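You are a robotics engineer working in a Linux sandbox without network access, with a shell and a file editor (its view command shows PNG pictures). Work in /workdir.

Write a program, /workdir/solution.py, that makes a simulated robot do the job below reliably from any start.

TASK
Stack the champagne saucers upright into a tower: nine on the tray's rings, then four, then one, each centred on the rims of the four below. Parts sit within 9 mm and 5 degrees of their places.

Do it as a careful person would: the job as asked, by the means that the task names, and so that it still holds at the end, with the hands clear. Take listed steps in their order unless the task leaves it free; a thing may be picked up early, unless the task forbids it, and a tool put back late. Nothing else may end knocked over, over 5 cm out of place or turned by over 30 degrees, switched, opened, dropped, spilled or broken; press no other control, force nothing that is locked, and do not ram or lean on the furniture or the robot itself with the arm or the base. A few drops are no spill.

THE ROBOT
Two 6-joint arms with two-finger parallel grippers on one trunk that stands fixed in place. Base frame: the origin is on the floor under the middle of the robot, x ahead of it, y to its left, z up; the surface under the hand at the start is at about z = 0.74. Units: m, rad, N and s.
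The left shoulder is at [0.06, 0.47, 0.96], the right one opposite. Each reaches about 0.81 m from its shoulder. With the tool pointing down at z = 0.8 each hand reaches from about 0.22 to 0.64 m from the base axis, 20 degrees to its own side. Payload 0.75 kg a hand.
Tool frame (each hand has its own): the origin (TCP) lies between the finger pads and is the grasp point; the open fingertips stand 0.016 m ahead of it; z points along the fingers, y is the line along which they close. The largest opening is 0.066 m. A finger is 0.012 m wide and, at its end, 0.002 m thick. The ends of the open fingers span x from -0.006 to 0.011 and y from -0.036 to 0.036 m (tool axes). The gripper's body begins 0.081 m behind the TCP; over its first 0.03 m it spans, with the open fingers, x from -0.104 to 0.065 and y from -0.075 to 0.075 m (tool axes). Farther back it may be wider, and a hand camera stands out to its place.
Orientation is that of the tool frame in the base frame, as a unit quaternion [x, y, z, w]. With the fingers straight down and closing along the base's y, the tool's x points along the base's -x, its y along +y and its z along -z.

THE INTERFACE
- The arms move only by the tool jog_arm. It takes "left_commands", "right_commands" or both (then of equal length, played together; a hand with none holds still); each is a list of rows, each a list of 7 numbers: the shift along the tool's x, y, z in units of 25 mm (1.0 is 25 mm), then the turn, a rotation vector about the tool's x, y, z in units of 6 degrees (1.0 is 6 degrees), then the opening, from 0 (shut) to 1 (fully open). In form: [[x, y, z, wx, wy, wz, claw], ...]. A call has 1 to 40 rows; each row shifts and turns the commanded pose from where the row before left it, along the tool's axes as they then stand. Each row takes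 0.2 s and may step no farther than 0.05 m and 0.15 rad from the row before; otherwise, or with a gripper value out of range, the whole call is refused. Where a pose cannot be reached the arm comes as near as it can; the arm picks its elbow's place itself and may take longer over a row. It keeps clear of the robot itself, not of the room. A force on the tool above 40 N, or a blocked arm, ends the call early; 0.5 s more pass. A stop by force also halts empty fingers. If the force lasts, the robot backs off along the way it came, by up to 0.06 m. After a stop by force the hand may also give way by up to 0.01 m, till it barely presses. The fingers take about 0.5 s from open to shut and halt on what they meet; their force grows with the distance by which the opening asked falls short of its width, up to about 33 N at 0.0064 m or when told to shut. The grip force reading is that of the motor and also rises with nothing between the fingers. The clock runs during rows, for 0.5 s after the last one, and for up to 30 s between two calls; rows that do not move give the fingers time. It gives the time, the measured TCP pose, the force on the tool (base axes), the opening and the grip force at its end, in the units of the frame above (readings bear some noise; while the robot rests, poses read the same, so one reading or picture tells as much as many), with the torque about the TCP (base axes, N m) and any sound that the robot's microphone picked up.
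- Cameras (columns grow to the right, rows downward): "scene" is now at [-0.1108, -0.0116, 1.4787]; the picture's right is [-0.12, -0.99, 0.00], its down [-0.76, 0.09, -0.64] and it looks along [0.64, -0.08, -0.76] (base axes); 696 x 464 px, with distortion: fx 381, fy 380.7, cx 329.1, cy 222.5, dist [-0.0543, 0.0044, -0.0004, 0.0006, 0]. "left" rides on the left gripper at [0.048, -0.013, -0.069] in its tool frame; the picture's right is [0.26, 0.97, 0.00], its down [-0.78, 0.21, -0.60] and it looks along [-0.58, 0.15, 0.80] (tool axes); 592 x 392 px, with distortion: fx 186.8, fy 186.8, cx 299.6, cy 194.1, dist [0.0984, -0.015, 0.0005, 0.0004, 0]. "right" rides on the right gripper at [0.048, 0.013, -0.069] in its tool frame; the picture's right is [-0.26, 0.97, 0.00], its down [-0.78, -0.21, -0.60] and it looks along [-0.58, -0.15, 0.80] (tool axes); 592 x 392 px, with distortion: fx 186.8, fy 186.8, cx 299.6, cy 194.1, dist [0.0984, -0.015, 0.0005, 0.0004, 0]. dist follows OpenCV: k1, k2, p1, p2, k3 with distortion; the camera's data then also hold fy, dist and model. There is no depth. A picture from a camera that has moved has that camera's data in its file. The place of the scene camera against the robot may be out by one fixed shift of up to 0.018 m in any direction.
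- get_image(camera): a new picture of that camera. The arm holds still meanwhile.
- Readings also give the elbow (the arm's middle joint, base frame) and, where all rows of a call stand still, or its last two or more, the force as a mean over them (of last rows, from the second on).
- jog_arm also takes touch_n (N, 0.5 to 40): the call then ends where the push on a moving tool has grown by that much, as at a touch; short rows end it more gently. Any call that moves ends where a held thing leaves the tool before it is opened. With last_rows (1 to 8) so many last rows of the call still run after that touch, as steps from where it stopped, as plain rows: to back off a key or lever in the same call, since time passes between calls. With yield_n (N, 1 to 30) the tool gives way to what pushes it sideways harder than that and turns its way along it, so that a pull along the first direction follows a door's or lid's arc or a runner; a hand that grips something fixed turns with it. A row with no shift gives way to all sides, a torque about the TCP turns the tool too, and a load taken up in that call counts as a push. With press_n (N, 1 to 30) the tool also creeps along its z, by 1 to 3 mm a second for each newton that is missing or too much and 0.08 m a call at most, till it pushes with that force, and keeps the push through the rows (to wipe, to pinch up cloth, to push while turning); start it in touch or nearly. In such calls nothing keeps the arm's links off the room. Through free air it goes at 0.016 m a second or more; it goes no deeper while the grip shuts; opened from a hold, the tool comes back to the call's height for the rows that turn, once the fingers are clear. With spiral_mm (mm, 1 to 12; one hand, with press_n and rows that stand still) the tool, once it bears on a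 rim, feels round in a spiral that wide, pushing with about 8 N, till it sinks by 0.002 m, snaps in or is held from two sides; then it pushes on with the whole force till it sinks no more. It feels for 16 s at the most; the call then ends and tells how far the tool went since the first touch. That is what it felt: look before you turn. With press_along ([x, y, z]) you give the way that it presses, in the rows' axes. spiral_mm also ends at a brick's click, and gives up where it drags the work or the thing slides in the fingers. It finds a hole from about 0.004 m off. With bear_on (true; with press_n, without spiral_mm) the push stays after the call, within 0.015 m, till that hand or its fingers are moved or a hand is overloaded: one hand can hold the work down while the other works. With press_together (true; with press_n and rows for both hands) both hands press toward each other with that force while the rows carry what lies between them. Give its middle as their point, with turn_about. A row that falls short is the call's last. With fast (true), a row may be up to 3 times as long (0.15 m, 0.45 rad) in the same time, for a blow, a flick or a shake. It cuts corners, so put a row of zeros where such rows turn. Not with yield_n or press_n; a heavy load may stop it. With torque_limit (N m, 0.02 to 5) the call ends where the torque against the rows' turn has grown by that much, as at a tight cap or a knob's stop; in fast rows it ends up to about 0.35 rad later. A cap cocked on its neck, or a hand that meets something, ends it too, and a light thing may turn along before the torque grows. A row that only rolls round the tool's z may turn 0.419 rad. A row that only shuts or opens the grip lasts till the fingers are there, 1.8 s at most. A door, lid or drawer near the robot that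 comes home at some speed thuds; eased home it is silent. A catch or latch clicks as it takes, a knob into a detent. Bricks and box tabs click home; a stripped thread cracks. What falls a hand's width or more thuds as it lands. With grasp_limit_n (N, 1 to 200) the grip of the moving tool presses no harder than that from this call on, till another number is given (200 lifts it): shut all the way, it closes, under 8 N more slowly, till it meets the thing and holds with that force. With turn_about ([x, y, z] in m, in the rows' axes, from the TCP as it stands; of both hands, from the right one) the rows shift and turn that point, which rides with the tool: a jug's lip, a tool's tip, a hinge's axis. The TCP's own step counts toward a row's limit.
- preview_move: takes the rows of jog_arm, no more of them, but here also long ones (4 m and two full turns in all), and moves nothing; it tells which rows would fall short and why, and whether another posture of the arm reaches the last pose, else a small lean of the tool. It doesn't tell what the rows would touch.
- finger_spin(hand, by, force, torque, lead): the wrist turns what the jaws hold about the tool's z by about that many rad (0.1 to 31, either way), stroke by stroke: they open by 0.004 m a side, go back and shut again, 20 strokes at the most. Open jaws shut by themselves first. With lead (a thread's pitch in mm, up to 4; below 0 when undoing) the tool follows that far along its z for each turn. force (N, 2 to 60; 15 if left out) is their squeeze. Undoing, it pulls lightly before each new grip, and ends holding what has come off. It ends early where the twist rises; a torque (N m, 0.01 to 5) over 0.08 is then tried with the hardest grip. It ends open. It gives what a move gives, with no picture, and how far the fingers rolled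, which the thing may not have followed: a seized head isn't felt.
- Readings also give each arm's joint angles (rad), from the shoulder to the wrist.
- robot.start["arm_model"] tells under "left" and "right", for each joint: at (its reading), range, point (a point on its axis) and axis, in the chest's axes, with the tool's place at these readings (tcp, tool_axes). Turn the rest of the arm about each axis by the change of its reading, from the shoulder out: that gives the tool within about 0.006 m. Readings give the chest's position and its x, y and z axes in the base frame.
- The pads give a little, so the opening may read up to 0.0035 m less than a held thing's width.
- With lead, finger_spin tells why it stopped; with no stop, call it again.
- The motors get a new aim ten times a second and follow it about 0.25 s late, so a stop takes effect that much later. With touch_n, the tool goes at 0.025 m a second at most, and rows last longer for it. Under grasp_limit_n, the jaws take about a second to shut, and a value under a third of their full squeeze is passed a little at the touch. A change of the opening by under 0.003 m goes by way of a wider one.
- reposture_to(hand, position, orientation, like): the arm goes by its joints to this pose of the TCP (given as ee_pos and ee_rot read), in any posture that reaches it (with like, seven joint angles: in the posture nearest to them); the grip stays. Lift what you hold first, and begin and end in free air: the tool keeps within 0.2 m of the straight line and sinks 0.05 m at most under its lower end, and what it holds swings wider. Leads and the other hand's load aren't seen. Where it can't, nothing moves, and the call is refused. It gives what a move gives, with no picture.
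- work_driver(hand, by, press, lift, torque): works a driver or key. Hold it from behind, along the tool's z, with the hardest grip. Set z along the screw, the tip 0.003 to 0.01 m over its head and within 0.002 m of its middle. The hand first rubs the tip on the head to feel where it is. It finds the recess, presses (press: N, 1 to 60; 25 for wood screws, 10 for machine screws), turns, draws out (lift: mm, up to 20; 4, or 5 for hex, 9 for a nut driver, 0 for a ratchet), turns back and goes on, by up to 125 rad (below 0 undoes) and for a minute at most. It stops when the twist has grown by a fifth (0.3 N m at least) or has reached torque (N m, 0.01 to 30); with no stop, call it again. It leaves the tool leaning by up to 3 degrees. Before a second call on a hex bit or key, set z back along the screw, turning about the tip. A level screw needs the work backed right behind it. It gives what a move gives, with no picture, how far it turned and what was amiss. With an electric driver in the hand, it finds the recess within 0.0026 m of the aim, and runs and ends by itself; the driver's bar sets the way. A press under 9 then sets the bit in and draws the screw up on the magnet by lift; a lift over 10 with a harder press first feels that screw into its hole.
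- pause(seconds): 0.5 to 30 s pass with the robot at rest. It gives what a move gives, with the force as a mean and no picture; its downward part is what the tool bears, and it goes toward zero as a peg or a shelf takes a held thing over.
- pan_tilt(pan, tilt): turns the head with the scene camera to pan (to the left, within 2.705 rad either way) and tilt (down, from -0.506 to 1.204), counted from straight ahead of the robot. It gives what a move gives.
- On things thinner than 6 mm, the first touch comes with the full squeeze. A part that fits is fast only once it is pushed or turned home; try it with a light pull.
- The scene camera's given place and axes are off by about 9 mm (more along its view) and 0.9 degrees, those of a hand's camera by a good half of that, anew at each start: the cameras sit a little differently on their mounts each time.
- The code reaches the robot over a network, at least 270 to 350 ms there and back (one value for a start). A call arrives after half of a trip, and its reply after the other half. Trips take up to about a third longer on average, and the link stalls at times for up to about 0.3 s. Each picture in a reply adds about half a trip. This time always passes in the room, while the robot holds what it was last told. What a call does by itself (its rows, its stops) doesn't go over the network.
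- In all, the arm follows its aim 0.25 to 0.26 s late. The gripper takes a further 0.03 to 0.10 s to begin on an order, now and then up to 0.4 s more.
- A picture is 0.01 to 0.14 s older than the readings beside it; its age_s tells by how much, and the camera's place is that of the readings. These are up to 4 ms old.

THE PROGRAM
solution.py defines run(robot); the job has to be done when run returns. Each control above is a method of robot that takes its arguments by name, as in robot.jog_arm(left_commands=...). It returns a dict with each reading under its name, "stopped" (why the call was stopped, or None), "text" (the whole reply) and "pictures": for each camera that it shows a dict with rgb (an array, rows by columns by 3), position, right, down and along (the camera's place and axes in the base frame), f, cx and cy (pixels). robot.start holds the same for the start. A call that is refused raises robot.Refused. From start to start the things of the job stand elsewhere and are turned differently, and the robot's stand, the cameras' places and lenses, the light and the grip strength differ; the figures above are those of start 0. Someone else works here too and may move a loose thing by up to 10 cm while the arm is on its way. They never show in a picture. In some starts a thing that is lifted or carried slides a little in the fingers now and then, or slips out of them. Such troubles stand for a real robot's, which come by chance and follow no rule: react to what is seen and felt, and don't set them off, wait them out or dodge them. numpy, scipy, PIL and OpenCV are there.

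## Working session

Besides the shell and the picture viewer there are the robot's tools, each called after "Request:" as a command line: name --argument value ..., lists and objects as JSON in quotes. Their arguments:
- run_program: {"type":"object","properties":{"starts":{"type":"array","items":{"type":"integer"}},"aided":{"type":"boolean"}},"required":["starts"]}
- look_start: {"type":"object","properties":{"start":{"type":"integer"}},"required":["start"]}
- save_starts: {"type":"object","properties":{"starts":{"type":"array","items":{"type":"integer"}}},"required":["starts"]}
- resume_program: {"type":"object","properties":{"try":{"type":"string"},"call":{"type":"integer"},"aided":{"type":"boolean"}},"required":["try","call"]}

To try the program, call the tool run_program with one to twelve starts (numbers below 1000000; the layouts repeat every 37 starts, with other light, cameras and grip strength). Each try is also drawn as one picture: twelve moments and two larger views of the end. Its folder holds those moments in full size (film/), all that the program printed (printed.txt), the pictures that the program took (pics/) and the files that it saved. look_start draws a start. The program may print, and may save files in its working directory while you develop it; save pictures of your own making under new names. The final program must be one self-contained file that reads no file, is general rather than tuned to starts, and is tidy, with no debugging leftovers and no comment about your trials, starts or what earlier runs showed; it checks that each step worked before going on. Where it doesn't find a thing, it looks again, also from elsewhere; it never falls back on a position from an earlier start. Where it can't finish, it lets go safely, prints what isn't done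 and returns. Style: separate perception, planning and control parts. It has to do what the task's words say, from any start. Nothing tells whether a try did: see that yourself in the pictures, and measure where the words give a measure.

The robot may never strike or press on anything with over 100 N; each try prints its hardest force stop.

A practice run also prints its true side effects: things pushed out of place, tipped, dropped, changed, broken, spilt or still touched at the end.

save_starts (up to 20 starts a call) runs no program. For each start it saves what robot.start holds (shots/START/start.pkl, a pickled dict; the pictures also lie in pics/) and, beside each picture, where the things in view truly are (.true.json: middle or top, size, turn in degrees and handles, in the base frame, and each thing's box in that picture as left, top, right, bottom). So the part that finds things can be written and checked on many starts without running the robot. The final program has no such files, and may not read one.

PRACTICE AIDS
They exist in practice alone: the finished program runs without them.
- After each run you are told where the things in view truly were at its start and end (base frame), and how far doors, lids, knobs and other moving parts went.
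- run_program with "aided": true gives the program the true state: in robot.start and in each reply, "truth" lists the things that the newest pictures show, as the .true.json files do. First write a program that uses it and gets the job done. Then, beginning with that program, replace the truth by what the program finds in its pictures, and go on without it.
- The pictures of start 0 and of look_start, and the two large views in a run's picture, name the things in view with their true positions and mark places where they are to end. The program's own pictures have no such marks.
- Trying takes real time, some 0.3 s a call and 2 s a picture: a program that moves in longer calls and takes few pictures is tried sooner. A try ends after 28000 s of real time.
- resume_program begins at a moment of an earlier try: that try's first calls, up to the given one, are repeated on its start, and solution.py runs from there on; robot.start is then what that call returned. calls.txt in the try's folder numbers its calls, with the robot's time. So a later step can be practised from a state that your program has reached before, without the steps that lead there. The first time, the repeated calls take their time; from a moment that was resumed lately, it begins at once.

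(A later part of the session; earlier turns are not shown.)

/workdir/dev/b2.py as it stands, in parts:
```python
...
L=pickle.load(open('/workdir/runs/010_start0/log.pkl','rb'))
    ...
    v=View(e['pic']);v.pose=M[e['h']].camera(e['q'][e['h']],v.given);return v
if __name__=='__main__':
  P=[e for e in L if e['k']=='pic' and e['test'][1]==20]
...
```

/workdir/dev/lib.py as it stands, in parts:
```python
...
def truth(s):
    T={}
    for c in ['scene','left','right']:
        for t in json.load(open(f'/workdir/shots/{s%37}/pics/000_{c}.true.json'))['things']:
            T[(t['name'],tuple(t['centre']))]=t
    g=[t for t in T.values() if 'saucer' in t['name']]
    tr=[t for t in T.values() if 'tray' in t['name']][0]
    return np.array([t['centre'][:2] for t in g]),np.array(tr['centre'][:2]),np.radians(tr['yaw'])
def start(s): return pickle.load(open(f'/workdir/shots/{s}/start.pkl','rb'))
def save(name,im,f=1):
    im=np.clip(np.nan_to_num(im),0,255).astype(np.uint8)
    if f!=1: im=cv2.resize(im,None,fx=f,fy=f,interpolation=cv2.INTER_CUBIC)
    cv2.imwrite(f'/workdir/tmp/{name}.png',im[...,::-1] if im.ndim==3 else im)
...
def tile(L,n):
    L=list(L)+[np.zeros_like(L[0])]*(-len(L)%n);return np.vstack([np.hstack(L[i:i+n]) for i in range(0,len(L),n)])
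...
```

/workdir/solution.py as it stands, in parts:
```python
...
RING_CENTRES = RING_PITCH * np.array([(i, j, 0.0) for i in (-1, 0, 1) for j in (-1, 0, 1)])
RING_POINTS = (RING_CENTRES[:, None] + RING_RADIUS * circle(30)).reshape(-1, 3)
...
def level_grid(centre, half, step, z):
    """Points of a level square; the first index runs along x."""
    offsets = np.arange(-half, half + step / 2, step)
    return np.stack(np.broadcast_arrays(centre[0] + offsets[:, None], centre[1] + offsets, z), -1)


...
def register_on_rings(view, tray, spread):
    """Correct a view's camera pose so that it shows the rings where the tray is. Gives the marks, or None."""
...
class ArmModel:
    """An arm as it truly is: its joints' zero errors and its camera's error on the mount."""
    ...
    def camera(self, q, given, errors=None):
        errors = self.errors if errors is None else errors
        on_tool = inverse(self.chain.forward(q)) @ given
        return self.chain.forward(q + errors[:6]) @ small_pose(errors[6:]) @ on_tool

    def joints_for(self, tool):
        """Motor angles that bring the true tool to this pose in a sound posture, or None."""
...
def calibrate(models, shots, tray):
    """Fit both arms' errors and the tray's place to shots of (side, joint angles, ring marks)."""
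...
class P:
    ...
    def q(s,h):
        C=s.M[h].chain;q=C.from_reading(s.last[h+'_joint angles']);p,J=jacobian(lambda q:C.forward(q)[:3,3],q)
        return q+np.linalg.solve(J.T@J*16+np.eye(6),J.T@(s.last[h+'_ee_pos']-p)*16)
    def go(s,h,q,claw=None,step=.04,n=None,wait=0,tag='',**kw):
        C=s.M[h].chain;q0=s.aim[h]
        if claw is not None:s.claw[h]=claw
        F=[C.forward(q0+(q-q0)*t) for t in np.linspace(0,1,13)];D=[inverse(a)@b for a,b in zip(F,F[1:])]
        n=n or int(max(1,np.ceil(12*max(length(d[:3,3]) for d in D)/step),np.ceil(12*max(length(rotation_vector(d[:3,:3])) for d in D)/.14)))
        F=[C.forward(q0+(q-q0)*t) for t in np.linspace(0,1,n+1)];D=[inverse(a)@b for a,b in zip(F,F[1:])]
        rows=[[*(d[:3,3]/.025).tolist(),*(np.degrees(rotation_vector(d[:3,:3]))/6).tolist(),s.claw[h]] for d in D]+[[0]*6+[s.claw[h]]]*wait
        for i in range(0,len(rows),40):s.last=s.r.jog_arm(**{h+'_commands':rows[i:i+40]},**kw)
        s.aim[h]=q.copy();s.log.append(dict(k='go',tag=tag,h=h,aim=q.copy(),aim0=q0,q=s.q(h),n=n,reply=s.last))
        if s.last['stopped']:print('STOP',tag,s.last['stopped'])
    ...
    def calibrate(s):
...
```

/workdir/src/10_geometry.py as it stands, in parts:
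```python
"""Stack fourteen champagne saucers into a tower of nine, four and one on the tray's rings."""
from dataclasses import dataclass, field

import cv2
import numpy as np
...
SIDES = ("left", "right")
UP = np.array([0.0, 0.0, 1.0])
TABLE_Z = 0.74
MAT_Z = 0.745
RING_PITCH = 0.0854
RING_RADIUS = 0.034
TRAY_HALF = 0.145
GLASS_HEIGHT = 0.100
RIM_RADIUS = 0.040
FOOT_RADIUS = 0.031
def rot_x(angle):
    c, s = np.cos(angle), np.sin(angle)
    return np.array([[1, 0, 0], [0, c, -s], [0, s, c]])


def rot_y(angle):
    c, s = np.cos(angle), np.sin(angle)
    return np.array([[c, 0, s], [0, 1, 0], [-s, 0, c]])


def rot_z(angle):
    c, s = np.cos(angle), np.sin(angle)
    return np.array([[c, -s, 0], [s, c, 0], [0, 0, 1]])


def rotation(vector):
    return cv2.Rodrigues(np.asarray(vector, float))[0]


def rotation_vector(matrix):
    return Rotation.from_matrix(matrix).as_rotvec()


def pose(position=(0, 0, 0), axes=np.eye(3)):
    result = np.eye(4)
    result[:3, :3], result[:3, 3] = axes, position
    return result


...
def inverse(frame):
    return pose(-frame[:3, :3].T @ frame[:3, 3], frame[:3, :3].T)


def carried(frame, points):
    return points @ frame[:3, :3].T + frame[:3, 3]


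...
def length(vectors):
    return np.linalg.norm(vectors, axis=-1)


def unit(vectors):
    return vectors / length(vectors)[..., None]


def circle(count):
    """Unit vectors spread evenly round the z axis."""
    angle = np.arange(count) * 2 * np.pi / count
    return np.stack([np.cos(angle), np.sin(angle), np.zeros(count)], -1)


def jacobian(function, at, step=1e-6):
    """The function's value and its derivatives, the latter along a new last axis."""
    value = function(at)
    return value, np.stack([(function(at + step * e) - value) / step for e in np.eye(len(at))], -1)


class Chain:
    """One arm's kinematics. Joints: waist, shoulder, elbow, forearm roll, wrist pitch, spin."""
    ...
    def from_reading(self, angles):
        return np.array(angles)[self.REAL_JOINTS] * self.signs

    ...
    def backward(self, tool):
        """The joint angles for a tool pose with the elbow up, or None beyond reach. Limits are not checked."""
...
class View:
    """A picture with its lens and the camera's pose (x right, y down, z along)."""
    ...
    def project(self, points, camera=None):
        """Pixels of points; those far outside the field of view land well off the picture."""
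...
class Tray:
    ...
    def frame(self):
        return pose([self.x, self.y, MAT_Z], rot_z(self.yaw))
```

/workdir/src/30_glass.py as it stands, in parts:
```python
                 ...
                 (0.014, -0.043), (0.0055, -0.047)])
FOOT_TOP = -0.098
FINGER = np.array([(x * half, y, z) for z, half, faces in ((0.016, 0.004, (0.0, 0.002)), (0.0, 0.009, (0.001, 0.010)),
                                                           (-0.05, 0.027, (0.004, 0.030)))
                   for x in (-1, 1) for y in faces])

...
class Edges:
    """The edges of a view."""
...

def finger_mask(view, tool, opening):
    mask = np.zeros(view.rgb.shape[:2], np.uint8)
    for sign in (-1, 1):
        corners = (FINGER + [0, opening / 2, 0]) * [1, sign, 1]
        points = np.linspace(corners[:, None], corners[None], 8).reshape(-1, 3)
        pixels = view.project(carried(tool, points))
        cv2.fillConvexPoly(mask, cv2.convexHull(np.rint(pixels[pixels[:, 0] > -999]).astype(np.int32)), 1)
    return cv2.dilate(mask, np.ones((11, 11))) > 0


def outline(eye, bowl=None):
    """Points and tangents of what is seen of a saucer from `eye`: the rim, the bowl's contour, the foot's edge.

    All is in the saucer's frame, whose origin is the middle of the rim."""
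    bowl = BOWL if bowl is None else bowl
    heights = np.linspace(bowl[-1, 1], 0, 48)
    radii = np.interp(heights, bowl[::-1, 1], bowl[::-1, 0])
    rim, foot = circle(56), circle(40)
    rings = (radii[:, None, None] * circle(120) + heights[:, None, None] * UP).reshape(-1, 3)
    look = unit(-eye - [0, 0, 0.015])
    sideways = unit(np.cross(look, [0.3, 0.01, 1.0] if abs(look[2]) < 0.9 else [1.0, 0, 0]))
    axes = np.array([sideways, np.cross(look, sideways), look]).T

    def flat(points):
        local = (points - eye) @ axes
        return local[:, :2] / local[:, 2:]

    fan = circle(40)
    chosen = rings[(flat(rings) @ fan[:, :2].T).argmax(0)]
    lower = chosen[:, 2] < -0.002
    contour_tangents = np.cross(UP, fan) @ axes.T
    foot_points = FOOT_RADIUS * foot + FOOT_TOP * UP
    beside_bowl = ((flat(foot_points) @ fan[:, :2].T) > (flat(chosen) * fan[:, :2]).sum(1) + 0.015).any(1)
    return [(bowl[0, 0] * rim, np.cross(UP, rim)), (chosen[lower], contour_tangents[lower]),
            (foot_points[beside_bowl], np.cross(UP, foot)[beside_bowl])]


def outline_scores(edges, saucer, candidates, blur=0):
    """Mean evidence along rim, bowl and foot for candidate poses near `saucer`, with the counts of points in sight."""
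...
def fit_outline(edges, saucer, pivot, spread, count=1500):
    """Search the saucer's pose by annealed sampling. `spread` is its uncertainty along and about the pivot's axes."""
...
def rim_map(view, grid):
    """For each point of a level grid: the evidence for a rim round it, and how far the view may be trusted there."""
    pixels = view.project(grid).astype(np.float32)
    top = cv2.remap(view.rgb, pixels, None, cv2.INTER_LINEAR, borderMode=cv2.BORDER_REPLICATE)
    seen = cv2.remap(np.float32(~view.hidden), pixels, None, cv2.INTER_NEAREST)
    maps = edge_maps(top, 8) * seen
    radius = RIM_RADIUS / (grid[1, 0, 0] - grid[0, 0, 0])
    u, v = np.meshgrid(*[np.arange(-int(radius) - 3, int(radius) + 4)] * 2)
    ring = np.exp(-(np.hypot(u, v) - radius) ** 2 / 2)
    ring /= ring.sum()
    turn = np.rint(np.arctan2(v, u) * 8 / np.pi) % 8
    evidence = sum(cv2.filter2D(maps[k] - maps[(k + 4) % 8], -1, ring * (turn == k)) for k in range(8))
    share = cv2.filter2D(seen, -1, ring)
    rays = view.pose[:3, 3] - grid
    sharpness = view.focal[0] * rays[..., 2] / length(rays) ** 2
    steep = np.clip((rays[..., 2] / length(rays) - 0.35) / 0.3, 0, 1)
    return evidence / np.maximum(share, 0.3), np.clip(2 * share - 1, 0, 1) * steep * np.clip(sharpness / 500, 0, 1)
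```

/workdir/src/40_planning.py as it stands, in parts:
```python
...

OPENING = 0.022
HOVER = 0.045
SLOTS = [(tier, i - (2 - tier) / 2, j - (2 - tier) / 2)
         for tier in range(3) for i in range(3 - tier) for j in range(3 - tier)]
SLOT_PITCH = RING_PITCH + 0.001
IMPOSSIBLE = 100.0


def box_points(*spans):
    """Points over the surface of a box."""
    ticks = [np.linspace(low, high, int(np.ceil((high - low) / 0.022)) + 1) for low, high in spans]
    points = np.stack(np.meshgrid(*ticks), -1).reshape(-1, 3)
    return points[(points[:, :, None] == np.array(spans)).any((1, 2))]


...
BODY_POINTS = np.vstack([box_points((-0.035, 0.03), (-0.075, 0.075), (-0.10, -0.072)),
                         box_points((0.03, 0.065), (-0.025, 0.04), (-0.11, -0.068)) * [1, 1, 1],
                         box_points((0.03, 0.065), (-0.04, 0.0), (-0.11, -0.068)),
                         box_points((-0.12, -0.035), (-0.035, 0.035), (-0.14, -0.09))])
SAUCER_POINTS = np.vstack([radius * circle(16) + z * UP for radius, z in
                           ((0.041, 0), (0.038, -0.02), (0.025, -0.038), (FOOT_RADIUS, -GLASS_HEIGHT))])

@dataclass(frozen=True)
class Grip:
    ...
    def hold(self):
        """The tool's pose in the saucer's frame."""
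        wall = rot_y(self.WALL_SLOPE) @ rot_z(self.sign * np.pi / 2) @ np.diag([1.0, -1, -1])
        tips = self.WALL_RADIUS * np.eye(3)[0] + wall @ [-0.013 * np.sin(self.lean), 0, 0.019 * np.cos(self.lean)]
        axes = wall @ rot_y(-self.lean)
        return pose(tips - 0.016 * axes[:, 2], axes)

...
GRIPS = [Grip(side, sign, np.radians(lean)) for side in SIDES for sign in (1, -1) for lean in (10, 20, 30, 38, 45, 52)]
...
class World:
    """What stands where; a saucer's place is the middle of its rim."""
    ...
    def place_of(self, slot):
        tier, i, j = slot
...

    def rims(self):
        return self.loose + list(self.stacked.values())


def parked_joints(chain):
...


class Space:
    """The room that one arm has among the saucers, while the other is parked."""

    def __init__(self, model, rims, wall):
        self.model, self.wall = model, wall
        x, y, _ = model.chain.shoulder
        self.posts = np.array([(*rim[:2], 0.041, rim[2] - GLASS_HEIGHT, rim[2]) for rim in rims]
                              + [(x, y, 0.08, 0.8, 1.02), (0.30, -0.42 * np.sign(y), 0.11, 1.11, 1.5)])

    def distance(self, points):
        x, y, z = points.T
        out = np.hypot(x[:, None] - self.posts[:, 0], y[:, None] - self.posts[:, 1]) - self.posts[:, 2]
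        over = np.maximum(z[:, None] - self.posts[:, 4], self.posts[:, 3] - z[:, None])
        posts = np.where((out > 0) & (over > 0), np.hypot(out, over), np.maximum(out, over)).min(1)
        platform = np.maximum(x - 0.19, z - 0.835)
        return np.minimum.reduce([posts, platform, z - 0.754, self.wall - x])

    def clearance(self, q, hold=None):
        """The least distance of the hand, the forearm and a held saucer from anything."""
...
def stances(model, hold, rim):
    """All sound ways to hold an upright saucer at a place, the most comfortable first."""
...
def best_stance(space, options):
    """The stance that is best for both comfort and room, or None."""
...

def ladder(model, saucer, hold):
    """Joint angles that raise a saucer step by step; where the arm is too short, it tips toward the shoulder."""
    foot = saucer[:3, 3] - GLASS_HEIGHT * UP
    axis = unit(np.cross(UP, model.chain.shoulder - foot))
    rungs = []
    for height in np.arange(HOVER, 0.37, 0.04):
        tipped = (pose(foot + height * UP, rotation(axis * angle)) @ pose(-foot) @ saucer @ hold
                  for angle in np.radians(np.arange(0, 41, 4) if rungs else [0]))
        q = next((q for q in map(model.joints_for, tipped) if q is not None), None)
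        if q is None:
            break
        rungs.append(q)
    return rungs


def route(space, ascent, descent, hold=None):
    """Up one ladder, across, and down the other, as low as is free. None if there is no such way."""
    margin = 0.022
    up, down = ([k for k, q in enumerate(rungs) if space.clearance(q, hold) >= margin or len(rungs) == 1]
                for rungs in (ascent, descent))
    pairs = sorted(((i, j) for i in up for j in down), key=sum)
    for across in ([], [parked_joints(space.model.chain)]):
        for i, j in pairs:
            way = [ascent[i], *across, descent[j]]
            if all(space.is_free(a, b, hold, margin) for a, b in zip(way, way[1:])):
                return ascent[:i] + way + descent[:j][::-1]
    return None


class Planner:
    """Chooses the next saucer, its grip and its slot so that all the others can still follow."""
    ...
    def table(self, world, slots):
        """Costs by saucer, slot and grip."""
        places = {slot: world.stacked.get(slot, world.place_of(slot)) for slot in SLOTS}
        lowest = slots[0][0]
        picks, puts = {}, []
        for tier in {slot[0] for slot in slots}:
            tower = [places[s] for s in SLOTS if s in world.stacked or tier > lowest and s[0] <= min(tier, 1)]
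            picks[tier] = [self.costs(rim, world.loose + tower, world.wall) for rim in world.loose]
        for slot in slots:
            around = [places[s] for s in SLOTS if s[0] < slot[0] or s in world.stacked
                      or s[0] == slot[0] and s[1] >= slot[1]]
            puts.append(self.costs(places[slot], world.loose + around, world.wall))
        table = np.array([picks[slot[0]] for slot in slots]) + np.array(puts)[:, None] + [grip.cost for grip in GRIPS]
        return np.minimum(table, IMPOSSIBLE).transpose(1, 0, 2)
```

```bash
cd /workdir; df -h /workdir | tail -1; python - <<'E'
s=open('src/40_planning.py').read()
s=s.replace('''                         box_points((0.03, 0.065), (-0.025, 0.04), (-0.11, -0.068)) * [1, 1, 1],
                         box_points((0.03, 0.065), (-0.04, 0.0), (-0.11, -0.068)),
''','''                         box_points((0.03, 0.065), (-0.04, 0.04), (-0.11, -0.068)),
''')
s=s.replace('''    def __init__(self, model, rims, wall):
        self.model, self.wall = model, wall
''','''    def __init__(self, model, rims, wall, floor=TRAY_EDGE_Z):
        self.model, self.wall, self.floor = model, wall, floor
''').replace("z - 0.754","z - self.floor")
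a=s.index('def ladder(');b=s.index('def route(')
s=s[:a]+'''def raised(model, saucer, hold, height, most_tip):
    """Joint angles with the saucer's foot `height` over its place, or None.

    Where the arm is too short, the saucer tips toward the shoulder by up to `most_tip` degrees."""
    foot = saucer[:3, 3] - GLASS_HEIGHT * UP
    axis = unit(np.cross(UP, model.chain.shoulder - foot))
    tools = (pose(foot + height * UP, rotation(axis * angle)) @ pose(-foot) @ saucer @ hold
             for angle in np.radians(np.arange(0, most_tip + 1, 1.5)))
    return next((q for q in map(model.joints_for, tools) if q is not None), None)


def ladder(model, saucer, hold):
    """Joint angles that lead straight up from the hover over a place, as far as the arm reaches."""
    rungs = (raised(model, saucer, hold, HOVER + 0.04 * k, 40 if k else 8) for k in range(9))
    return list(takewhile(lambda q: q is not None, rungs))


'''+s[b:]
s=s.replace('''    """Up one ladder, across, and down the other, as low as is free. None if there is no such way."""''','''    """The way up one ladder and across to a rung of the other, as low as is free, and that rung's number."""''')
s=s.replace("                return ascent[:i] + way + descent[:j][::-1]\n    return None","                return ascent[:i] + way, j\n    raise Surprise(\"no free way was found\")")
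s=s.replace("IMPOSSIBLE = 100.0\n","""IMPOSSIBLE = 100.0


class Surprise(Exception):
    \"\"\"A step did not go as planned.\"\"\"
""")
a=s.index('        table = np.array([picks')
s=s[:a]+'''        table = np.array([picks[slot[0]] for slot in slots]) + np.array(puts)[:, None] + [grip.cost for grip in GRIPS]
        weights = np.array([1.0 if slot[0] == 0 else 2.0 for slot in slots])[:, None, None]
        return np.minimum(table * weights, IMPOSSIBLE).transpose(1, 0, 2)

    def next_move(self, world, side):
        """The saucer, grip and slot of the next move, or None. `side` is the arm that is out now."""
        slots = [slot for slot in SLOTS if slot not in world.stacked]
        table = self.table(world, slots)
        moves = []
        for i, j in zip(*linear_sum_assignment(table.min(2))):
            grip = GRIPS[table[i, j].argmin()]
            if table[i, j].min() < IMPOSSIBLE and slots[j][0] == slots[0][0]:
                urgency = slots[j][1] + 3 * max(grip.lean - 0.55, 0) / 0.3 + 0.3 * (grip.side == side)
                moves.append((urgency, world.loose[i], grip, slots[j]))
        return max(moves, key=lambda move: move[0])[1:] if moves else None


def viewpoints(space, target, distances):
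    """Joint angles in free air from which the hand's camera looks at a point."""
    found = []
    for yaw, lean, roll, distance in product(np.radians(np.arange(0, 360, 30)), np.radians([-40, -20, 0, 20]),
                                             np.radians([-25, 0, 25]), distances):
        axes = rot_z(yaw) @ np.diag([-1.0, 1, -1]) @ rot_y(lean) @ rot_x(roll)
        q = space.model.joints_for(pose(target - axes @ (CAMERA_ON_TOOL + distance * unit(CLEAR_SIGHT)), axes))
        if q is not None and q[4] > 0.5 and abs(q[3]) < 1 and space.clearance(q) > 0.03:
            found.append(q)
    return found


def calibration_poses(space, tray, count):
    """The viewpoints on the rings that together tell most about the arm's errors."""
    model, rings = space.model, carried(tray.frame, RING_CENTRES[::2])

    def information(q):
        given = model.chain.forward(q) @ pose(CAMERA_ON_TOOL)
        slopes = jacobian(lambda e: carried(inverse(model.camera(q, given, e)), rings).ravel(), np.zeros(12))[1]
        return slopes.T @ slopes / 0.001 ** 2

    options = [(q, information(q)) for q in viewpoints(space, tray.frame[:3, 3], (0.24, 0.33))]
    known, chosen = np.diag(ArmModel.SPREAD ** -2.0), []
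    while options and len(chosen) < count:
        q, gain = options.pop(int(np.argmax([np.linalg.slogdet(known + gain)[1] for _, gain in options])))
        known = known + gain
        chosen.append(q)
    return sorted(chosen, key=lambda q: q[5])
'''
s=s.replace("OPENING = 0.022\n","CAMERA_ON_TOOL = np.array([0.048, 0.0, -0.069])\nCLEAR_SIGHT = np.array([-0.2, 0.0, 1.0])\nOPENING = 0.022\n")
open('src/40_planning.py','w').write(s)
s=open('src/10_geometry.py').read()
s=s.replace("MAT_Z = 0.745\n","MAT_Z = 0.745\nTRAY_EDGE_Z = 0.754\n").replace("from dataclasses import dataclass, field\n","from dataclasses import dataclass, field\nfrom itertools import product, takewhile\n")
open('src/10_geometry.py','w').write(s)

s=open('src/30_glass.py').read()
s=s.replace("    evidence = sum(cv2.filter2D(maps[k] - maps[(k + 4) % 8], -1, ring * (turn == k)) for k in range(8))\n    share = cv2.filter2D(seen, -1, ring)\n",
"""    share = cv2.filter2D(seen, -1, ring)
    arcs = np.array([cv2.filter2D(maps[k] - maps[(k + 4) % 8], -1, 8 * ring * (turn == k)) for k in range(8)])
    evidence = np.sort(arcs, axis=0)[:6].mean(0)
""")
s+='''

def hide(view, points):
    """Leave out of a view the part that a convex thing with these corners covers."""
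    pixels = view.project(points)
    pixels = np.rint(pixels[pixels[:, 0] > -999]).astype(np.int32)
    if len(pixels) > 2:
        mask = cv2.fillConvexPoly(np.zeros(view.hidden.shape, np.uint8), cv2.convexHull(pixels), 1)
        view.hidden |= cv2.dilate(mask, np.ones((9, 9))) > 0


def hide_fingers(view, tool, opening):
    for sign in (-1, 1):
        corners = (FINGER + [0, opening / 2, 0]) * [1, sign, 1]
        hide(view, carried(tool, np.linspace(corners[:, None], corners[None], 8).reshape(-1, 3)))


def find_saucers(views, tray, stacked):
    """The rims of the saucers that stand on the table, the clearest first, each with its evidence."""
    grid = level_grid((0.48, 0.0), 0.62, 0.002, TABLE_Z + GLASS_HEIGHT)[130:-130]
    total, weight = 0.0, 0.1
    for view in views:
        hide(view, carried(tray.frame, RING_POINTS))
        for rim in stacked:
            hide(view, rim + SAUCER_POINTS)
        evidence, trust = rim_map(view, grid)
        total, weight = total + evidence * trust, weight + trust
    scores, found = total / weight, []
    scores[np.abs(carried(inverse(tray.frame), grid)[..., :2]).max(-1) < TRAY_HALF + 0.015] = 0
    while scores.max() > 0.1:
        rim = grid[np.unravel_index(scores.argmax(), scores.shape)]
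        found.append((rim, scores.max()))
        scores[length(grid - rim) < 0.072] = 0
    return found


def evidence_for(edges, saucer):
    """The mean evidence along the rim of a saucer at this pose, and along its foot."""
    rim, _, foot = (values[np.isfinite(values)] for values in outline_scores(edges, saucer, saucer[None]))
    return rim.sum() / max(len(rim), 15), foot.sum() / max(len(foot), 10)


def see_standing(edges, rim, reach):
    """The rim of the upright saucer within about `reach` of where it is expected, or None."""
    saucer, _ = fit_outline(edges, pose(rim), pose(rim), [reach / 2, reach / 2, 0.001, 0, 0, 0], 400)
    return np.r_[saucer[:2, 3], rim[2]] if evidence_for(edges, saucer)[0] > 0.45 else None


def see_held(edges, tool, hold, looseness):
    """The tool's pose in the frame of the held saucer, searched round `hold`, and how well it fits."""
    saucer = tool @ inverse(hold)
    pinch = pose(carried(tool, 0.01 * UP), saucer[:3, :3])
    saucer, score = fit_outline(edges, saucer, pinch, looseness * np.array([0.001, 0, 0.003, 0.07, 0.07, 0.13]))
    seen = inverse(saucer) @ tool
    turn = np.arctan2(hold[1, 1], hold[0, 1]) - np.arctan2(seen[1, 1], seen[0, 1])
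    return pose(axes=rot_z(turn)) @ seen, score
'''
a=s.index('def finger_mask');b=s.index('def outline(')
s=s[:a]+s[b:]
s=s.replace("FOOT_TOP = -0.098\n","""FOOT_TOP = -0.098
SAUCER_POINTS = np.vstack([radius * circle(16) + z * UP for radius, z in
                           ((0.041, 0), (0.038, -0.02), (0.025, -0.038), (FOOT_RADIUS, -GLASS_HEIGHT))])
""")
open('src/30_glass.py','w').write(s)
s=open('src/40_planning.py').read()
a=s.index('SAUCER_POINTS =');b=s.index('@dataclass(frozen')
s=s[:a]+'\n\n'+s[b:]
open('src/40_planning.py','w').write(s)
E
cat > src/50_control.py <<'E'


# ======================================================================================
# Control: one arm with its gripper and camera
# ======================================================================================

FULL_OPENING = 0.066


class Arm:
    """Moves an arm to joint angles. Its soft joints rest off their aim by a slack that it learns as it goes."""

    def __init__(self, robot, side):
        self.robot, self.side = robot, side
        self.model = ArmModel(Chain(side, robot.start))
        self.slack = {1: np.array([-6, 3, 0, -3, -3, -9]) / 1000, -1: np.array([5, 28, 22, 3, 4, 3]) / 1000}
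        self.opening = FULL_OPENING
        self.aim = parked_joints(self.model.chain)
        self.rungs = [self.aim]
        park = self.model.chain.forward(self.aim)
        self.read(robot.reposture_to(hand=side, position=park[:3, 3].tolist(),
                                     orientation=Rotation.from_matrix(park[:3, :3]).as_quat().tolist()))

    @property
    def tool(self):
        return self.model.tool(self.q)

    @property
    def holds_something(self):
        return self.opening == 0 and 0.001 < self.width < 0.012

    def read(self, reply):
        """Take in a reply; the tool's position, which is given more finely, sharpens the joint angles."""
        chain = self.model.chain
        q = chain.from_reading(reply[f"{self.side}_joint angles"])
        position, slopes = jacobian(lambda angles: chain.forward(angles)[:3, 3], q)
        miss = reply[f"{self.side}_ee_pos"] - position
        self.q = q + np.linalg.solve(slopes.T @ slopes + np.eye(6) / 16, slopes.T @ miss)
        self.width = reply[f"{self.side}_width"]
        if reply["stopped"]:
            self.aim = self.q
            raise Surprise(reply["stopped"])

    def send(self, aims, **options):
        """Command these joint angles, a row each, or more where a step is too long."""
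        forward, rows = self.model.chain.forward, []
        for aim in aims:
            step = inverse(forward(self.aim)) @ forward(aim)
            parts = int(max(length(step[:3, 3]) / 0.047, length(rotation_vector(step[:3, :3])) / 0.14)) + 1
            tools = [forward(q) for q in np.linspace(self.aim, aim, parts + 1)]
            for step in (inverse(a) @ b for a, b in zip(tools, tools[1:])):
                rows.append(np.r_[step[:3, 3] / 0.025, np.degrees(rotation_vector(step[:3, :3])) / 6,
                                  self.opening / FULL_OPENING].tolist())
            self.aim = aim
        for first in range(0, len(rows), 40):
            self.read(self.robot.jog_arm(**{f"{self.side}_commands": rows[first:first + 40]}, **options))

    def follow(self, way, pace=0.035):
        """Go through a list of joint angles, about `pace` metres a row, starting and ending gently."""
        corners = np.array([self.q, *way])
        steps = np.abs(np.diff(corners, axis=0))
        spans = np.maximum(length(steps[:, :3] * [0.5, 0.5, 0.4]), steps[:, 3:].max(1) * 0.3) / pace
        marks = np.r_[0, np.cumsum(spans + 1e-6)]
        count = int(np.ceil(marks[-1])) + (2 if marks[-1] > 1 else 0)
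        strides = np.minimum(np.minimum(np.arange(1, count + 1), np.arange(count, 0, -1)), 3)
        times = np.cumsum(strides) / strides.sum() * marks[-1]
        headings = np.sign(np.diff(corners, axis=0)) * (steps > 0.0012)
        aims = [self.aim]
        for moment in times:
            q = np.array([np.interp(moment, marks, column) for column in corners.T])
            heading = headings[min(np.searchsorted(marks, moment), len(way)) - 1]
            aims.append(np.select([heading > 0, heading < 0], [q - self.slack[1], q - self.slack[-1]], aims[-1]))
        self.send(aims[1:])
        for sign, slack in self.slack.items():
            slack += 0.6 * (headings[-1] == sign) * np.clip(self.q - self.aim - slack, -0.01, 0.01)

    def settle(self, q, point, tolerance, pace=0.01, tries=3):
        """Go to joint angles until a point that rides with the tool is within the tolerance. Gives its miss."""
        wanted = carried(self.model.tool(q), point)
        for _ in range(tries):
            self.follow([q], pace)
            miss = length(carried(self.tool, point) - wanted)
            if miss < tolerance:
                break
        return miss

    def set_opening(self, opening, rows=2):
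        self.opening = opening
        self.send([self.aim] * rows)

    def look(self):
        view = View(self.robot.get_image(camera=self.side)["pictures"][self.side])
        view.pose = self.model.camera(self.q, view.given)
        hide_fingers(view, self.tool, self.width)
        return view
E
cat > src/60_job.py <<'E'


# ======================================================================================
# The job
# ======================================================================================

class Job:
    def __init__(self, robot):
        self.robot = robot
        self.arms = {side: Arm(robot, side) for side in SIDES}
        self.models = {side: arm.model for side, arm in self.arms.items()}
        self.planner = Planner(self.models)
        self.world = None
        self.arm = self.arms["left"]
        self.hold = None

    # ---- getting about

    def space(self):
        return Space(self.arm.model, self.world.rims(), self.world.wall)

    def air(self):
        """The room above all that may stand on the table."""
        return Space(self.arm.model, self.world.rims(), self.world.wall, TABLE_Z + GLASS_HEIGHT + 0.025)

    def travel(self, rungs, space, lowest=0):
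        """Go over to another ladder and down it, no farther than rung `lowest`. Gives the rung reached."""
        way, rung = route(space, self.arm.rungs, rungs, self.hold)
        lowest = min(lowest, rung)
        self.arm.follow(way + rungs[lowest:rung][::-1])
        self.arm.rungs = rungs[lowest:]
        return lowest

    def park(self):
        parked = parked_joints(self.arm.model.chain)
        if np.abs(self.arm.q - parked).max() > 0.1:
            self.travel([parked], self.space())

    def use(self, side):
        if side != self.arm.side:
            self.park()
            self.arm = self.arms[side]

    # ---- finding things

    def scene_view(self):
        return View(self.robot.get_image(camera="scene")["pictures"]["scene"])

    def find_tray(self):
        """Find the tray, and learn on its rings how the arms and their cameras are off."""
        tray, _ = match_rings(self.scene_view(), (0.45, 0), 0.25, np.radians(np.arange(-45, 45, 3)), (0.97, 1, 1.03))
        self.world = World(tray, wall=tray.x + TRAY_HALF + 0.02)
        shots = []
        for side in SIDES:
            self.use(side)
            for q in calibration_poses(self.air(), tray, 8):
                self.travel([q], self.air())
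                marks = register_on_rings(self.arm.look(), tray, [0.03] * 3 + [0.08] * 3)
                if marks is not None:
                    shots.append((side, self.arm.q, marks))
        self.world.tray, misses = calibrate(self.models, shots, tray)
        if np.median(misses) > 0.5:
            raise Surprise("the pictures of the rings do not agree")

    def survey(self):
        """Find the saucers that are not in the tower yet."""
        world, views = self.world, []
        for side in SIDES:
            self.use(side)
            self.park()
            views.append(self.arm.look())
        scene = self.scene_view()
        register_on_rings(scene, world.tray, [0.02] * 6)
        found = find_saucers(views + [scene], world.tray, world.stacked.values())
        world.loose = [rim for rim, _ in found[:len(SLOTS) - len(world.stacked)]]
        world.wall = max([world.tray.x + TRAY_HALF] + [rim[0] + RIM_RADIUS for rim in world.loose]) + 0.01

    def check_hold(self, looseness):
        if not self.arm.holds_something:
            raise Surprise("the saucer is not in the fingers")
        edges, tool = Edges(self.arm.look()), self.arm.tool
        near, near_score = see_held(edges, tool, self.hold, 0.15)
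        far, far_score = see_held(edges, tool, self.hold, 1.0)
        self.hold = far if looseness or far_score > near_score + 1.5 else near

    # ---- one saucer

    def pick(self, rim, grip):
        arm, world = self.arm, self.world
        others = [other for other in world.rims() if other is not rim]
        stance = self.planner.stance(grip, rim, others, world.wall)
        arm.opening = OPENING
        self.travel(ladder(arm.model, stance.saucer, grip.hold), self.space())
        seen = see_standing(Edges(arm.look()), rim, 0.012)
        if seen is None:
            raise Surprise("the saucer is no longer where it was")
        saucer = pose(seen, stance.saucer[:3, :3])
        above, down = (raised(arm.model, saucer, grip.hold, height, 4) for height in (0.022, 0))
        arm.rungs = ladder(arm.model, saucer, grip.hold)
        arm.settle(above, np.zeros(3), 0.004)
        arm.settle(down, np.zeros(3), 0.0015, 0.007)
        arm.set_opening(0, 3)
        if not arm.holds_something:
            raise Surprise("the fingers missed the saucer")
        world.loose = [other for other in world.loose if other is not rim]
        self.hold = grip.hold
        arm.follow(arm.rungs[:1], 0.012)
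        self.check_hold(True)

    def lower(self, saucer, height, tolerance):
        q = raised(self.arm.model, saucer, self.hold, height, 4)
        self.arm.settle(q, carried(inverse(self.hold), -0.05 * UP), tolerance, 0.007 if height < 0.02 else 0.02)

    def put(self, slot):
        arm, place = self.arm, self.world.place_of(slot)
        saucer = best_stance(self.space(), stances(arm.model, self.hold, place)).saucer
        rung = self.travel(ladder(arm.model, saucer, self.hold), self.space(), 2)
        self.check_hold(False)
        arm.follow(ladder(arm.model, saucer, self.hold)[:max(rung, 1)][::-1], 0.025)
        self.lower(saucer, 0.025, 0.003)
        self.lower(saucer, 0.007, 0.0015)
        self.check_hold(False)
        self.lower(saucer, 0.0005, 0.0012)
        arm.set_opening(OPENING)
        arm.rungs = ladder(arm.model, saucer, self.hold)
        self.hold = None
        arm.follow(arm.rungs[:1], 0.012)
        seen = see_standing(Edges(arm.look()), place, 0.01)
        self.world.stacked[slot] = place if seen is None else seen

    def recover(self):
        self.arm.set_opening(OPENING)
        self.hold = None
        self.arm.follow(self.arm.rungs[:1], 0.012)
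        self.survey()

    def build(self):
        self.find_tray()
        self.survey()
        for _ in range(len(SLOTS) + 6):
            move = self.world.loose and self.planner.next_move(self.world, self.arm.side)
            if not move:
                break
            rim, grip, slot = move
            try:
                self.use(grip.side)
                self.pick(rim, grip)
                self.put(slot)
            except Surprise as surprise:
                print("Looking again:", surprise)
                self.recover()
        self.park()


def run(robot):
    Job(robot).build()
E
cat > dev/tail.py <<'E'


# ---- development logging
import pickle, sys, time, traceback, copy
np.set_printoptions(precision=4, suppress=True, linewidth=200)
LOG = []
class Spy:
    def __init__(s, r): s.r = r; s.start = r.start; s.Refused = r.Refused; s.n = 0; s.last = r.start; s.truth = None
    def __getattr__(s, name):
        def call(**kw):
            d = getattr(s.r, name)(**kw); s.n += 1
            if d.get('truth'): s.truth = d['truth']
            if 'time_s' in d: s.last = d
            e = dict(k=name, n=s.n, by=callers(), truth=d.get('truth'), t=d.get('time_s'))
            if name == 'get_image':
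                c = kw['camera']; e['h'] = c; e['pic'] = {k: v for k, v in d['pictures'][c].items() if k != 'rgb'}
                if JOB and c != 'scene': a = JOB[0].arms[c]; e.update(q=a.q, width=a.width, hold=JOB[0].hold, errors=a.model.errors)
            else:
                e['reply'] = {k: v for k, v in d.items() if k not in ('truth', 'pictures', 'text')}
                if d.get('stopped') or 'short' in d.get('text', ''): print('TEXT', s.n, d['text'][:300].split('time_s')[0])
            LOG.append(e); return d
        return call
JOB = []; SPY = []
def callers():
    f = sys._getframe(2); L = []
    while f and f.f_code.co_name != 'run':
        if f.f_code.co_name not in ('wrapped', 'send', 'call'): L.append(f.f_code.co_name)
        f = f.f_back
    return L[::-1]
def true_near(p):
    T = [t for t in (SPY[0].truth or []) if 'saucer' in t['name']]
    return min(T, key=lambda t: length(np.array(t['centre']) - p)) if T else None
def after(owner, name, fn):
    old = owner[name] if isinstance(owner, dict) else getattr(owner, name)
    def wrapped(*a, **k):
        r = old(*a, **k); fn(r, *a, **k); return r
    if isinstance(owner, dict): owner[name] = wrapped
    else: setattr(owner, name, wrapped)
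def note(k, **kw): LOG.append(dict(k=k, n=SPY[0].n, **kw))
def mm(v): return '(' + ' '.join('%.1f' % (x * 1e3) for x in v) + ')'
after(Arm, 'follow', lambda r, a, way, *_, **k: note('follow', h=a.side, way=way, q=a.q, aim=a.aim, held=JOB[0].hold is not None))
after(Job, 'find_tray', lambda r, j: note('cal', errors={h: m.errors for h, m in j.models.items()}, tray=vars(j.world.tray).copy()))
after(globals(), 'find_saucers', lambda r, *a: (note('survey', found=r), print('survey', ' '.join('%.2f' % s for _, s in r[:17]))))
after(globals(), 'see_standing', lambda r, e, rim, *a: note('standing', rim=rim, seen=r, ev=None if r is None else evidence_for(e, pose(r))))
after(Job, 'check_hold', lambda r, j, *a: note('held', hold=j.hold, saucer=j.arm.tool @ inverse(j.hold)))
after(Planner, 'next_move', lambda r, *a: r and note('move', rim=r[0], grip=(r[1].side, r[1].sign, r[1].lean), slot=r[2]))
def placed(r, j, slot, *a):
    p = j.world.place_of(slot); t = true_near(p - .05 * UP); note('put', slot=slot, place=p, seen=j.world.stacked.get(slot))
    print(SPY[0].n, slot, j.arm.side[0], 'seen', mm((j.world.stacked.get(slot, p) - p)[:2]), *((mm(t['centre'] - p + .05 * UP), t['tilt']) if t else ()))
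after(Job, 'put', placed)
_init = Job.__init__
def _job(j, robot): _init(j, robot); JOB[:] = [j]
Job.__init__ = _job
_run = run
def run(robot):
    t0 = time.time(); SPY[:] = [Spy(robot)]; LOG.clear(); JOB.clear()
    LOG.append(dict(k='start', n=0, start={k: v for k, v in robot.start.items() if k != 'pictures'}))
    try: _run(SPY[0])
    except Exception: print(traceback.format_exc()[-1500:])
    finally:
        pickle.dump(LOG, open('log.pkl', 'wb')); print('real %.0f cpu %.0f calls %d sim %.0f' % (time.time() - t0, time.process_time(), SPY[0].n, SPY[0].last['time_s']))
E
cat > build.sh <<'E'
cd /workdir; if [ "$1" = final ]; then cat src/[0-9]*.py > solution.py; else cat src/[0-9]*.py dev/tail.py > solution.py; fi
E
cat > dev/mock.py <<'E'
from lib import *
import traceback
class Mock:
    class Refused(Exception):pass
    def __init__(s,n):
        s.start=start(n);s.C={h:Chain(h,s.start) for h in SIDES};s.cmd={};s.q={};s.w={h:.066 for h in SIDES};s.rows=s.calls=s.pics=0;s.worst=(1,);s.maxx=0
        G,c,yaw=truth(n);s.G=[np.r_[p,.84] for p in G];s.tray=Tray(*c,(yaw+np.pi/4)%(np.pi/2)-np.pi/4);s.held=None;s.rng=np.random.default_rng(n);s.job=None
    def reply(s):
        d={'stopped':None,'text':''};s.calls+=1
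        for h,q in s.q.items():
            a=np.zeros(7);a[Chain.REAL_JOINTS]=q*s.C[h].signs;d[h+'_joint angles']=a.round(3);d[h+'_ee_pos']=s.C[h].forward(q)[:3,3];d[h+'_width']=s.w[h]
        return d
    def reposture_to(s,hand,position,orientation):
        s.cmd[hand]=pose(position,Rotation.from_quat(orientation).as_matrix());s.q[hand]=s.C[hand].backward(s.cmd[hand]);return s.reply()
    def jog_arm(s,**k):
        h='left' if 'left_commands' in k else 'right';R=k[h+'_commands'];assert 0<len(R)<=40
        for r in R:
            r=np.array(r);assert length(r[:3])<=2 and length(r[3:6])*np.radians(6)<=.15
            s.cmd[h]=s.cmd[h]@pose(r[:3]*.025,rotation(r[3:6]*np.radians(6)));c=s.C[h].backward(s.cmd[h]);s.rows+=1
            assert np.abs(c-s.q[h]).max()<.6,(c,s.q[h])
            s.q[h]=np.clip(s.q[h],c+np.array([-6,3,0,-3,-3,-9])/1e3,c+np.array([5,30,22,3,4,3])/1e3);T=s.C[h].forward(s.q[h])
            if r[6]==0 and s.held is None:
                i=int(np.argmin([length(g-T[:3,3]) for g in s.G]));g=s.G.pop(i);P=pose(T[:3,3])
                s.held=inverse(P@pose(axes=rotation(s.rng.normal(size=3)*[.04,.04,.1]))@inverse(P)@pose(g))@T
            if r[6]>0 and s.held is not None:s.G.append((T@inverse(s.held))[:3,3]);s.held=None
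            s.w[h]=max(r[6]*.066,.004)
            if s.job and s.job.world:
                G=[g for g in s.G if not(s.held is None and length(g-T[:3,3])<.06)]
                sp=Space(s.job.models[h],G,9,.7);c=sp.clearance(s.q[h],s.held if s.held is not None and sys._getframe(3).f_code.co_name=='travel' else None)
                s.worst=min(s.worst,(round(c,4),s.calls,sys._getframe(3).f_code.co_name));s.maxx=max(s.maxx,carried(T,BODY_POINTS)[:,0].max())
        return s.reply()
R=None
class V: pass
def look(a):R.pics+=1;return V()
Arm.look=look;Job.scene_view=lambda j:V();Edges=lambda v:v
match_rings=lambda *a:(R.tray,1);register_on_rings=lambda *a:1;calibrate=lambda m,s,t:(t,[.1])
find_saucers=lambda v,t,st:[(g+R.rng.normal(size=3)*[.002,.002,0],.4) for g in R.G if g[2]<.843]
def see_standing(e,rim,reach):
    g=min(R.G,key=lambda g:length(g-rim));return np.r_[g[:2],rim[2]] if length(g-rim)<reach*1.5 else None
def see_held(e,tool,hold,l):
    seen=R.held;turn=np.arctan2(hold[1,1],hold[0,1])-np.arctan2(seen[1,1],seen[0,1]);return pose(axes=rot_z(turn))@seen,20
if __name__=='__main__':
  for n in map(int,sys.argv[1:]):
    R=Mock(n);t=time.time()
    try:
        J=Job(R);R.job=J;J.build()
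    except Exception:print(traceback.format_exc()[-600:])
    e=[min(length(g-J.world.place_of(s)) for g in R.G) for s in SLOTS]
    print(n,'stacked',len(J.world.stacked),'err %.1f'%(max(e)*1e3),'calls',R.calls,'rows',R.rows,'pics',R.pics,'worst',R.worst,'maxx %.3f wall %.3f'%(R.maxx,J.world.wall),round(time.time()-t),flush=True)
E
cd dev; timeout 500 python mock.py 0 9 10 33
```

```text
/dev/vda        252G  2.2G   79G   3% /
0_job.py", line 51, in find_tray
    tray, _ = match_rings(self.scene_view(), (0.45, 0), 0.25, np.radians(np.arange(-45, 45, 3)), (0.97, 1, 1.03))
              ~~~~~~~~~~~^^^^^^^^^^^^^^^^^^^^^^^^^^^^^^^^^^^^^^^^^^^^^^^^^^^^^^^^^^^^^^^^^^^^^^^^^^^^^^^^^^^^^^^^
  File "/workdir/src/20_tray.py", line 27, in match_rings
    top = sample(goldness(view), view.project(grid), 0.0)
                 ~~~~~~~~^^^^^^
  File "/workdir/src/20_tray.py", line 19, in goldness
    rgb = cv2.GaussianBlur(view.rgb, (0, 0), 0.7)
                           ^^^^^^^^
AttributeError: 'V' object has no attribute 'rgb'
Traceback (most recent call last):
  File "/workdir/dev/mock.py", line 48, in <module>
    e=[min(length(g-J.world.place_of(s)) for g in R.G) for s in SLOTS]
       ~~~^^^^^^^^^^^^^^^^^^^^^^^^^^^^^^^^^^^^^^^^^^^^
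  File "/workdir/dev/mock.py", line 48, in <genexpr>
    e=[min(length(g-J.world.place_of(s)) for g in R.G) for s in SLOTS]
                    ^^^^^^^^^^^^^^^^
AttributeError: 'NoneType' object has no attribute 'place_of'
```

```bash
cd /workdir/dev; sed -i "s#^from lib import \*#exec(open('/workdir/dev/lib.py').read())#" mock.py; timeout 500 python mock.py 0 9 10 33
```

```text
0 stacked 14 err 0.8 calls 195 rows 1615 pics 88 worst (np.float64(0.0152), 54, 'settle') maxx 0.714 wall 0.737 14
Looking again: no free way was found
Looking again: no free way was found
Looking again: no free way was found
Looking again: no free way was found
9 stacked 10 err 116.8 calls 177 rows 1460 pics 84 worst (np.float64(0.0132), 80, 'settle') maxx 0.699 wall 0.607 14
10 stacked 14 err 1.0 calls 196 rows 1635 pics 88 worst (np.float64(0.0149), 22, 'settle') maxx 0.666 wall 0.687 13
in <module>
    J=Job(R);R.job=J;J.build()
                     ~~~~~~~^^
  File "/workdir/src/60_job.py", line 138, in build
    self.find_tray()
    ~~~~~~~~~~~~~~^^
  File "/workdir/src/60_job.py", line 57, in find_tray
    self.travel([q], self.air())
    ~~~~~~~~~~~^^^^^^^^^^^^^^^^^
  File "/workdir/src/60_job.py", line 28, in travel
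    way, rung = route(space, self.arm.rungs, rungs, self.hold)
                ~~~~~^^^^^^^^^^^^^^^^^^^^^^^^^^^^^^^^^^^^^^^^^
  File "/workdir/src/40_planning.py", line 185, in route
    raise Surprise("no free way was found")
Surprise: no free way was found

33 stacked 0 err 300.3 calls 2 rows 0 pics 0 worst (1,) maxx 0.000 wall 0.488 0
```

```bash
cd /workdir/dev; cat > c2.py <<'E'
from lib import *
out=[]
for s in range(37):
    v=View(start(s)['pictures']['scene']);G,c,yaw=truth(s);w=G[:,0].max()+.041
    im=np.clip(v.rgb*(110/np.median(v.rgb[:250])*.8),0,255).copy()
    P=np.array([[w,-.55,.84],[w,.5,.84],[w,.5,1.2],[w,-.55,1.2]]);P=np.vstack([np.linspace(a,b,20) for a,b in zip(P,np.roll(P,-1,0))])
    for p in v.project(P):cv2.circle(im,(int(p[0]),int(p[1])),1,(0,255,0),-1)
    im=cv2.resize(im[:300,40:660],None,fx=.6,fy=.6,interpolation=cv2.INTER_AREA);cv2.putText(im,str(s),(3,18),0,.6,(255,0,0),2);out.append(im)
save('a',tile(out,5))
E
python c2.py
```

```text
(no output)
```

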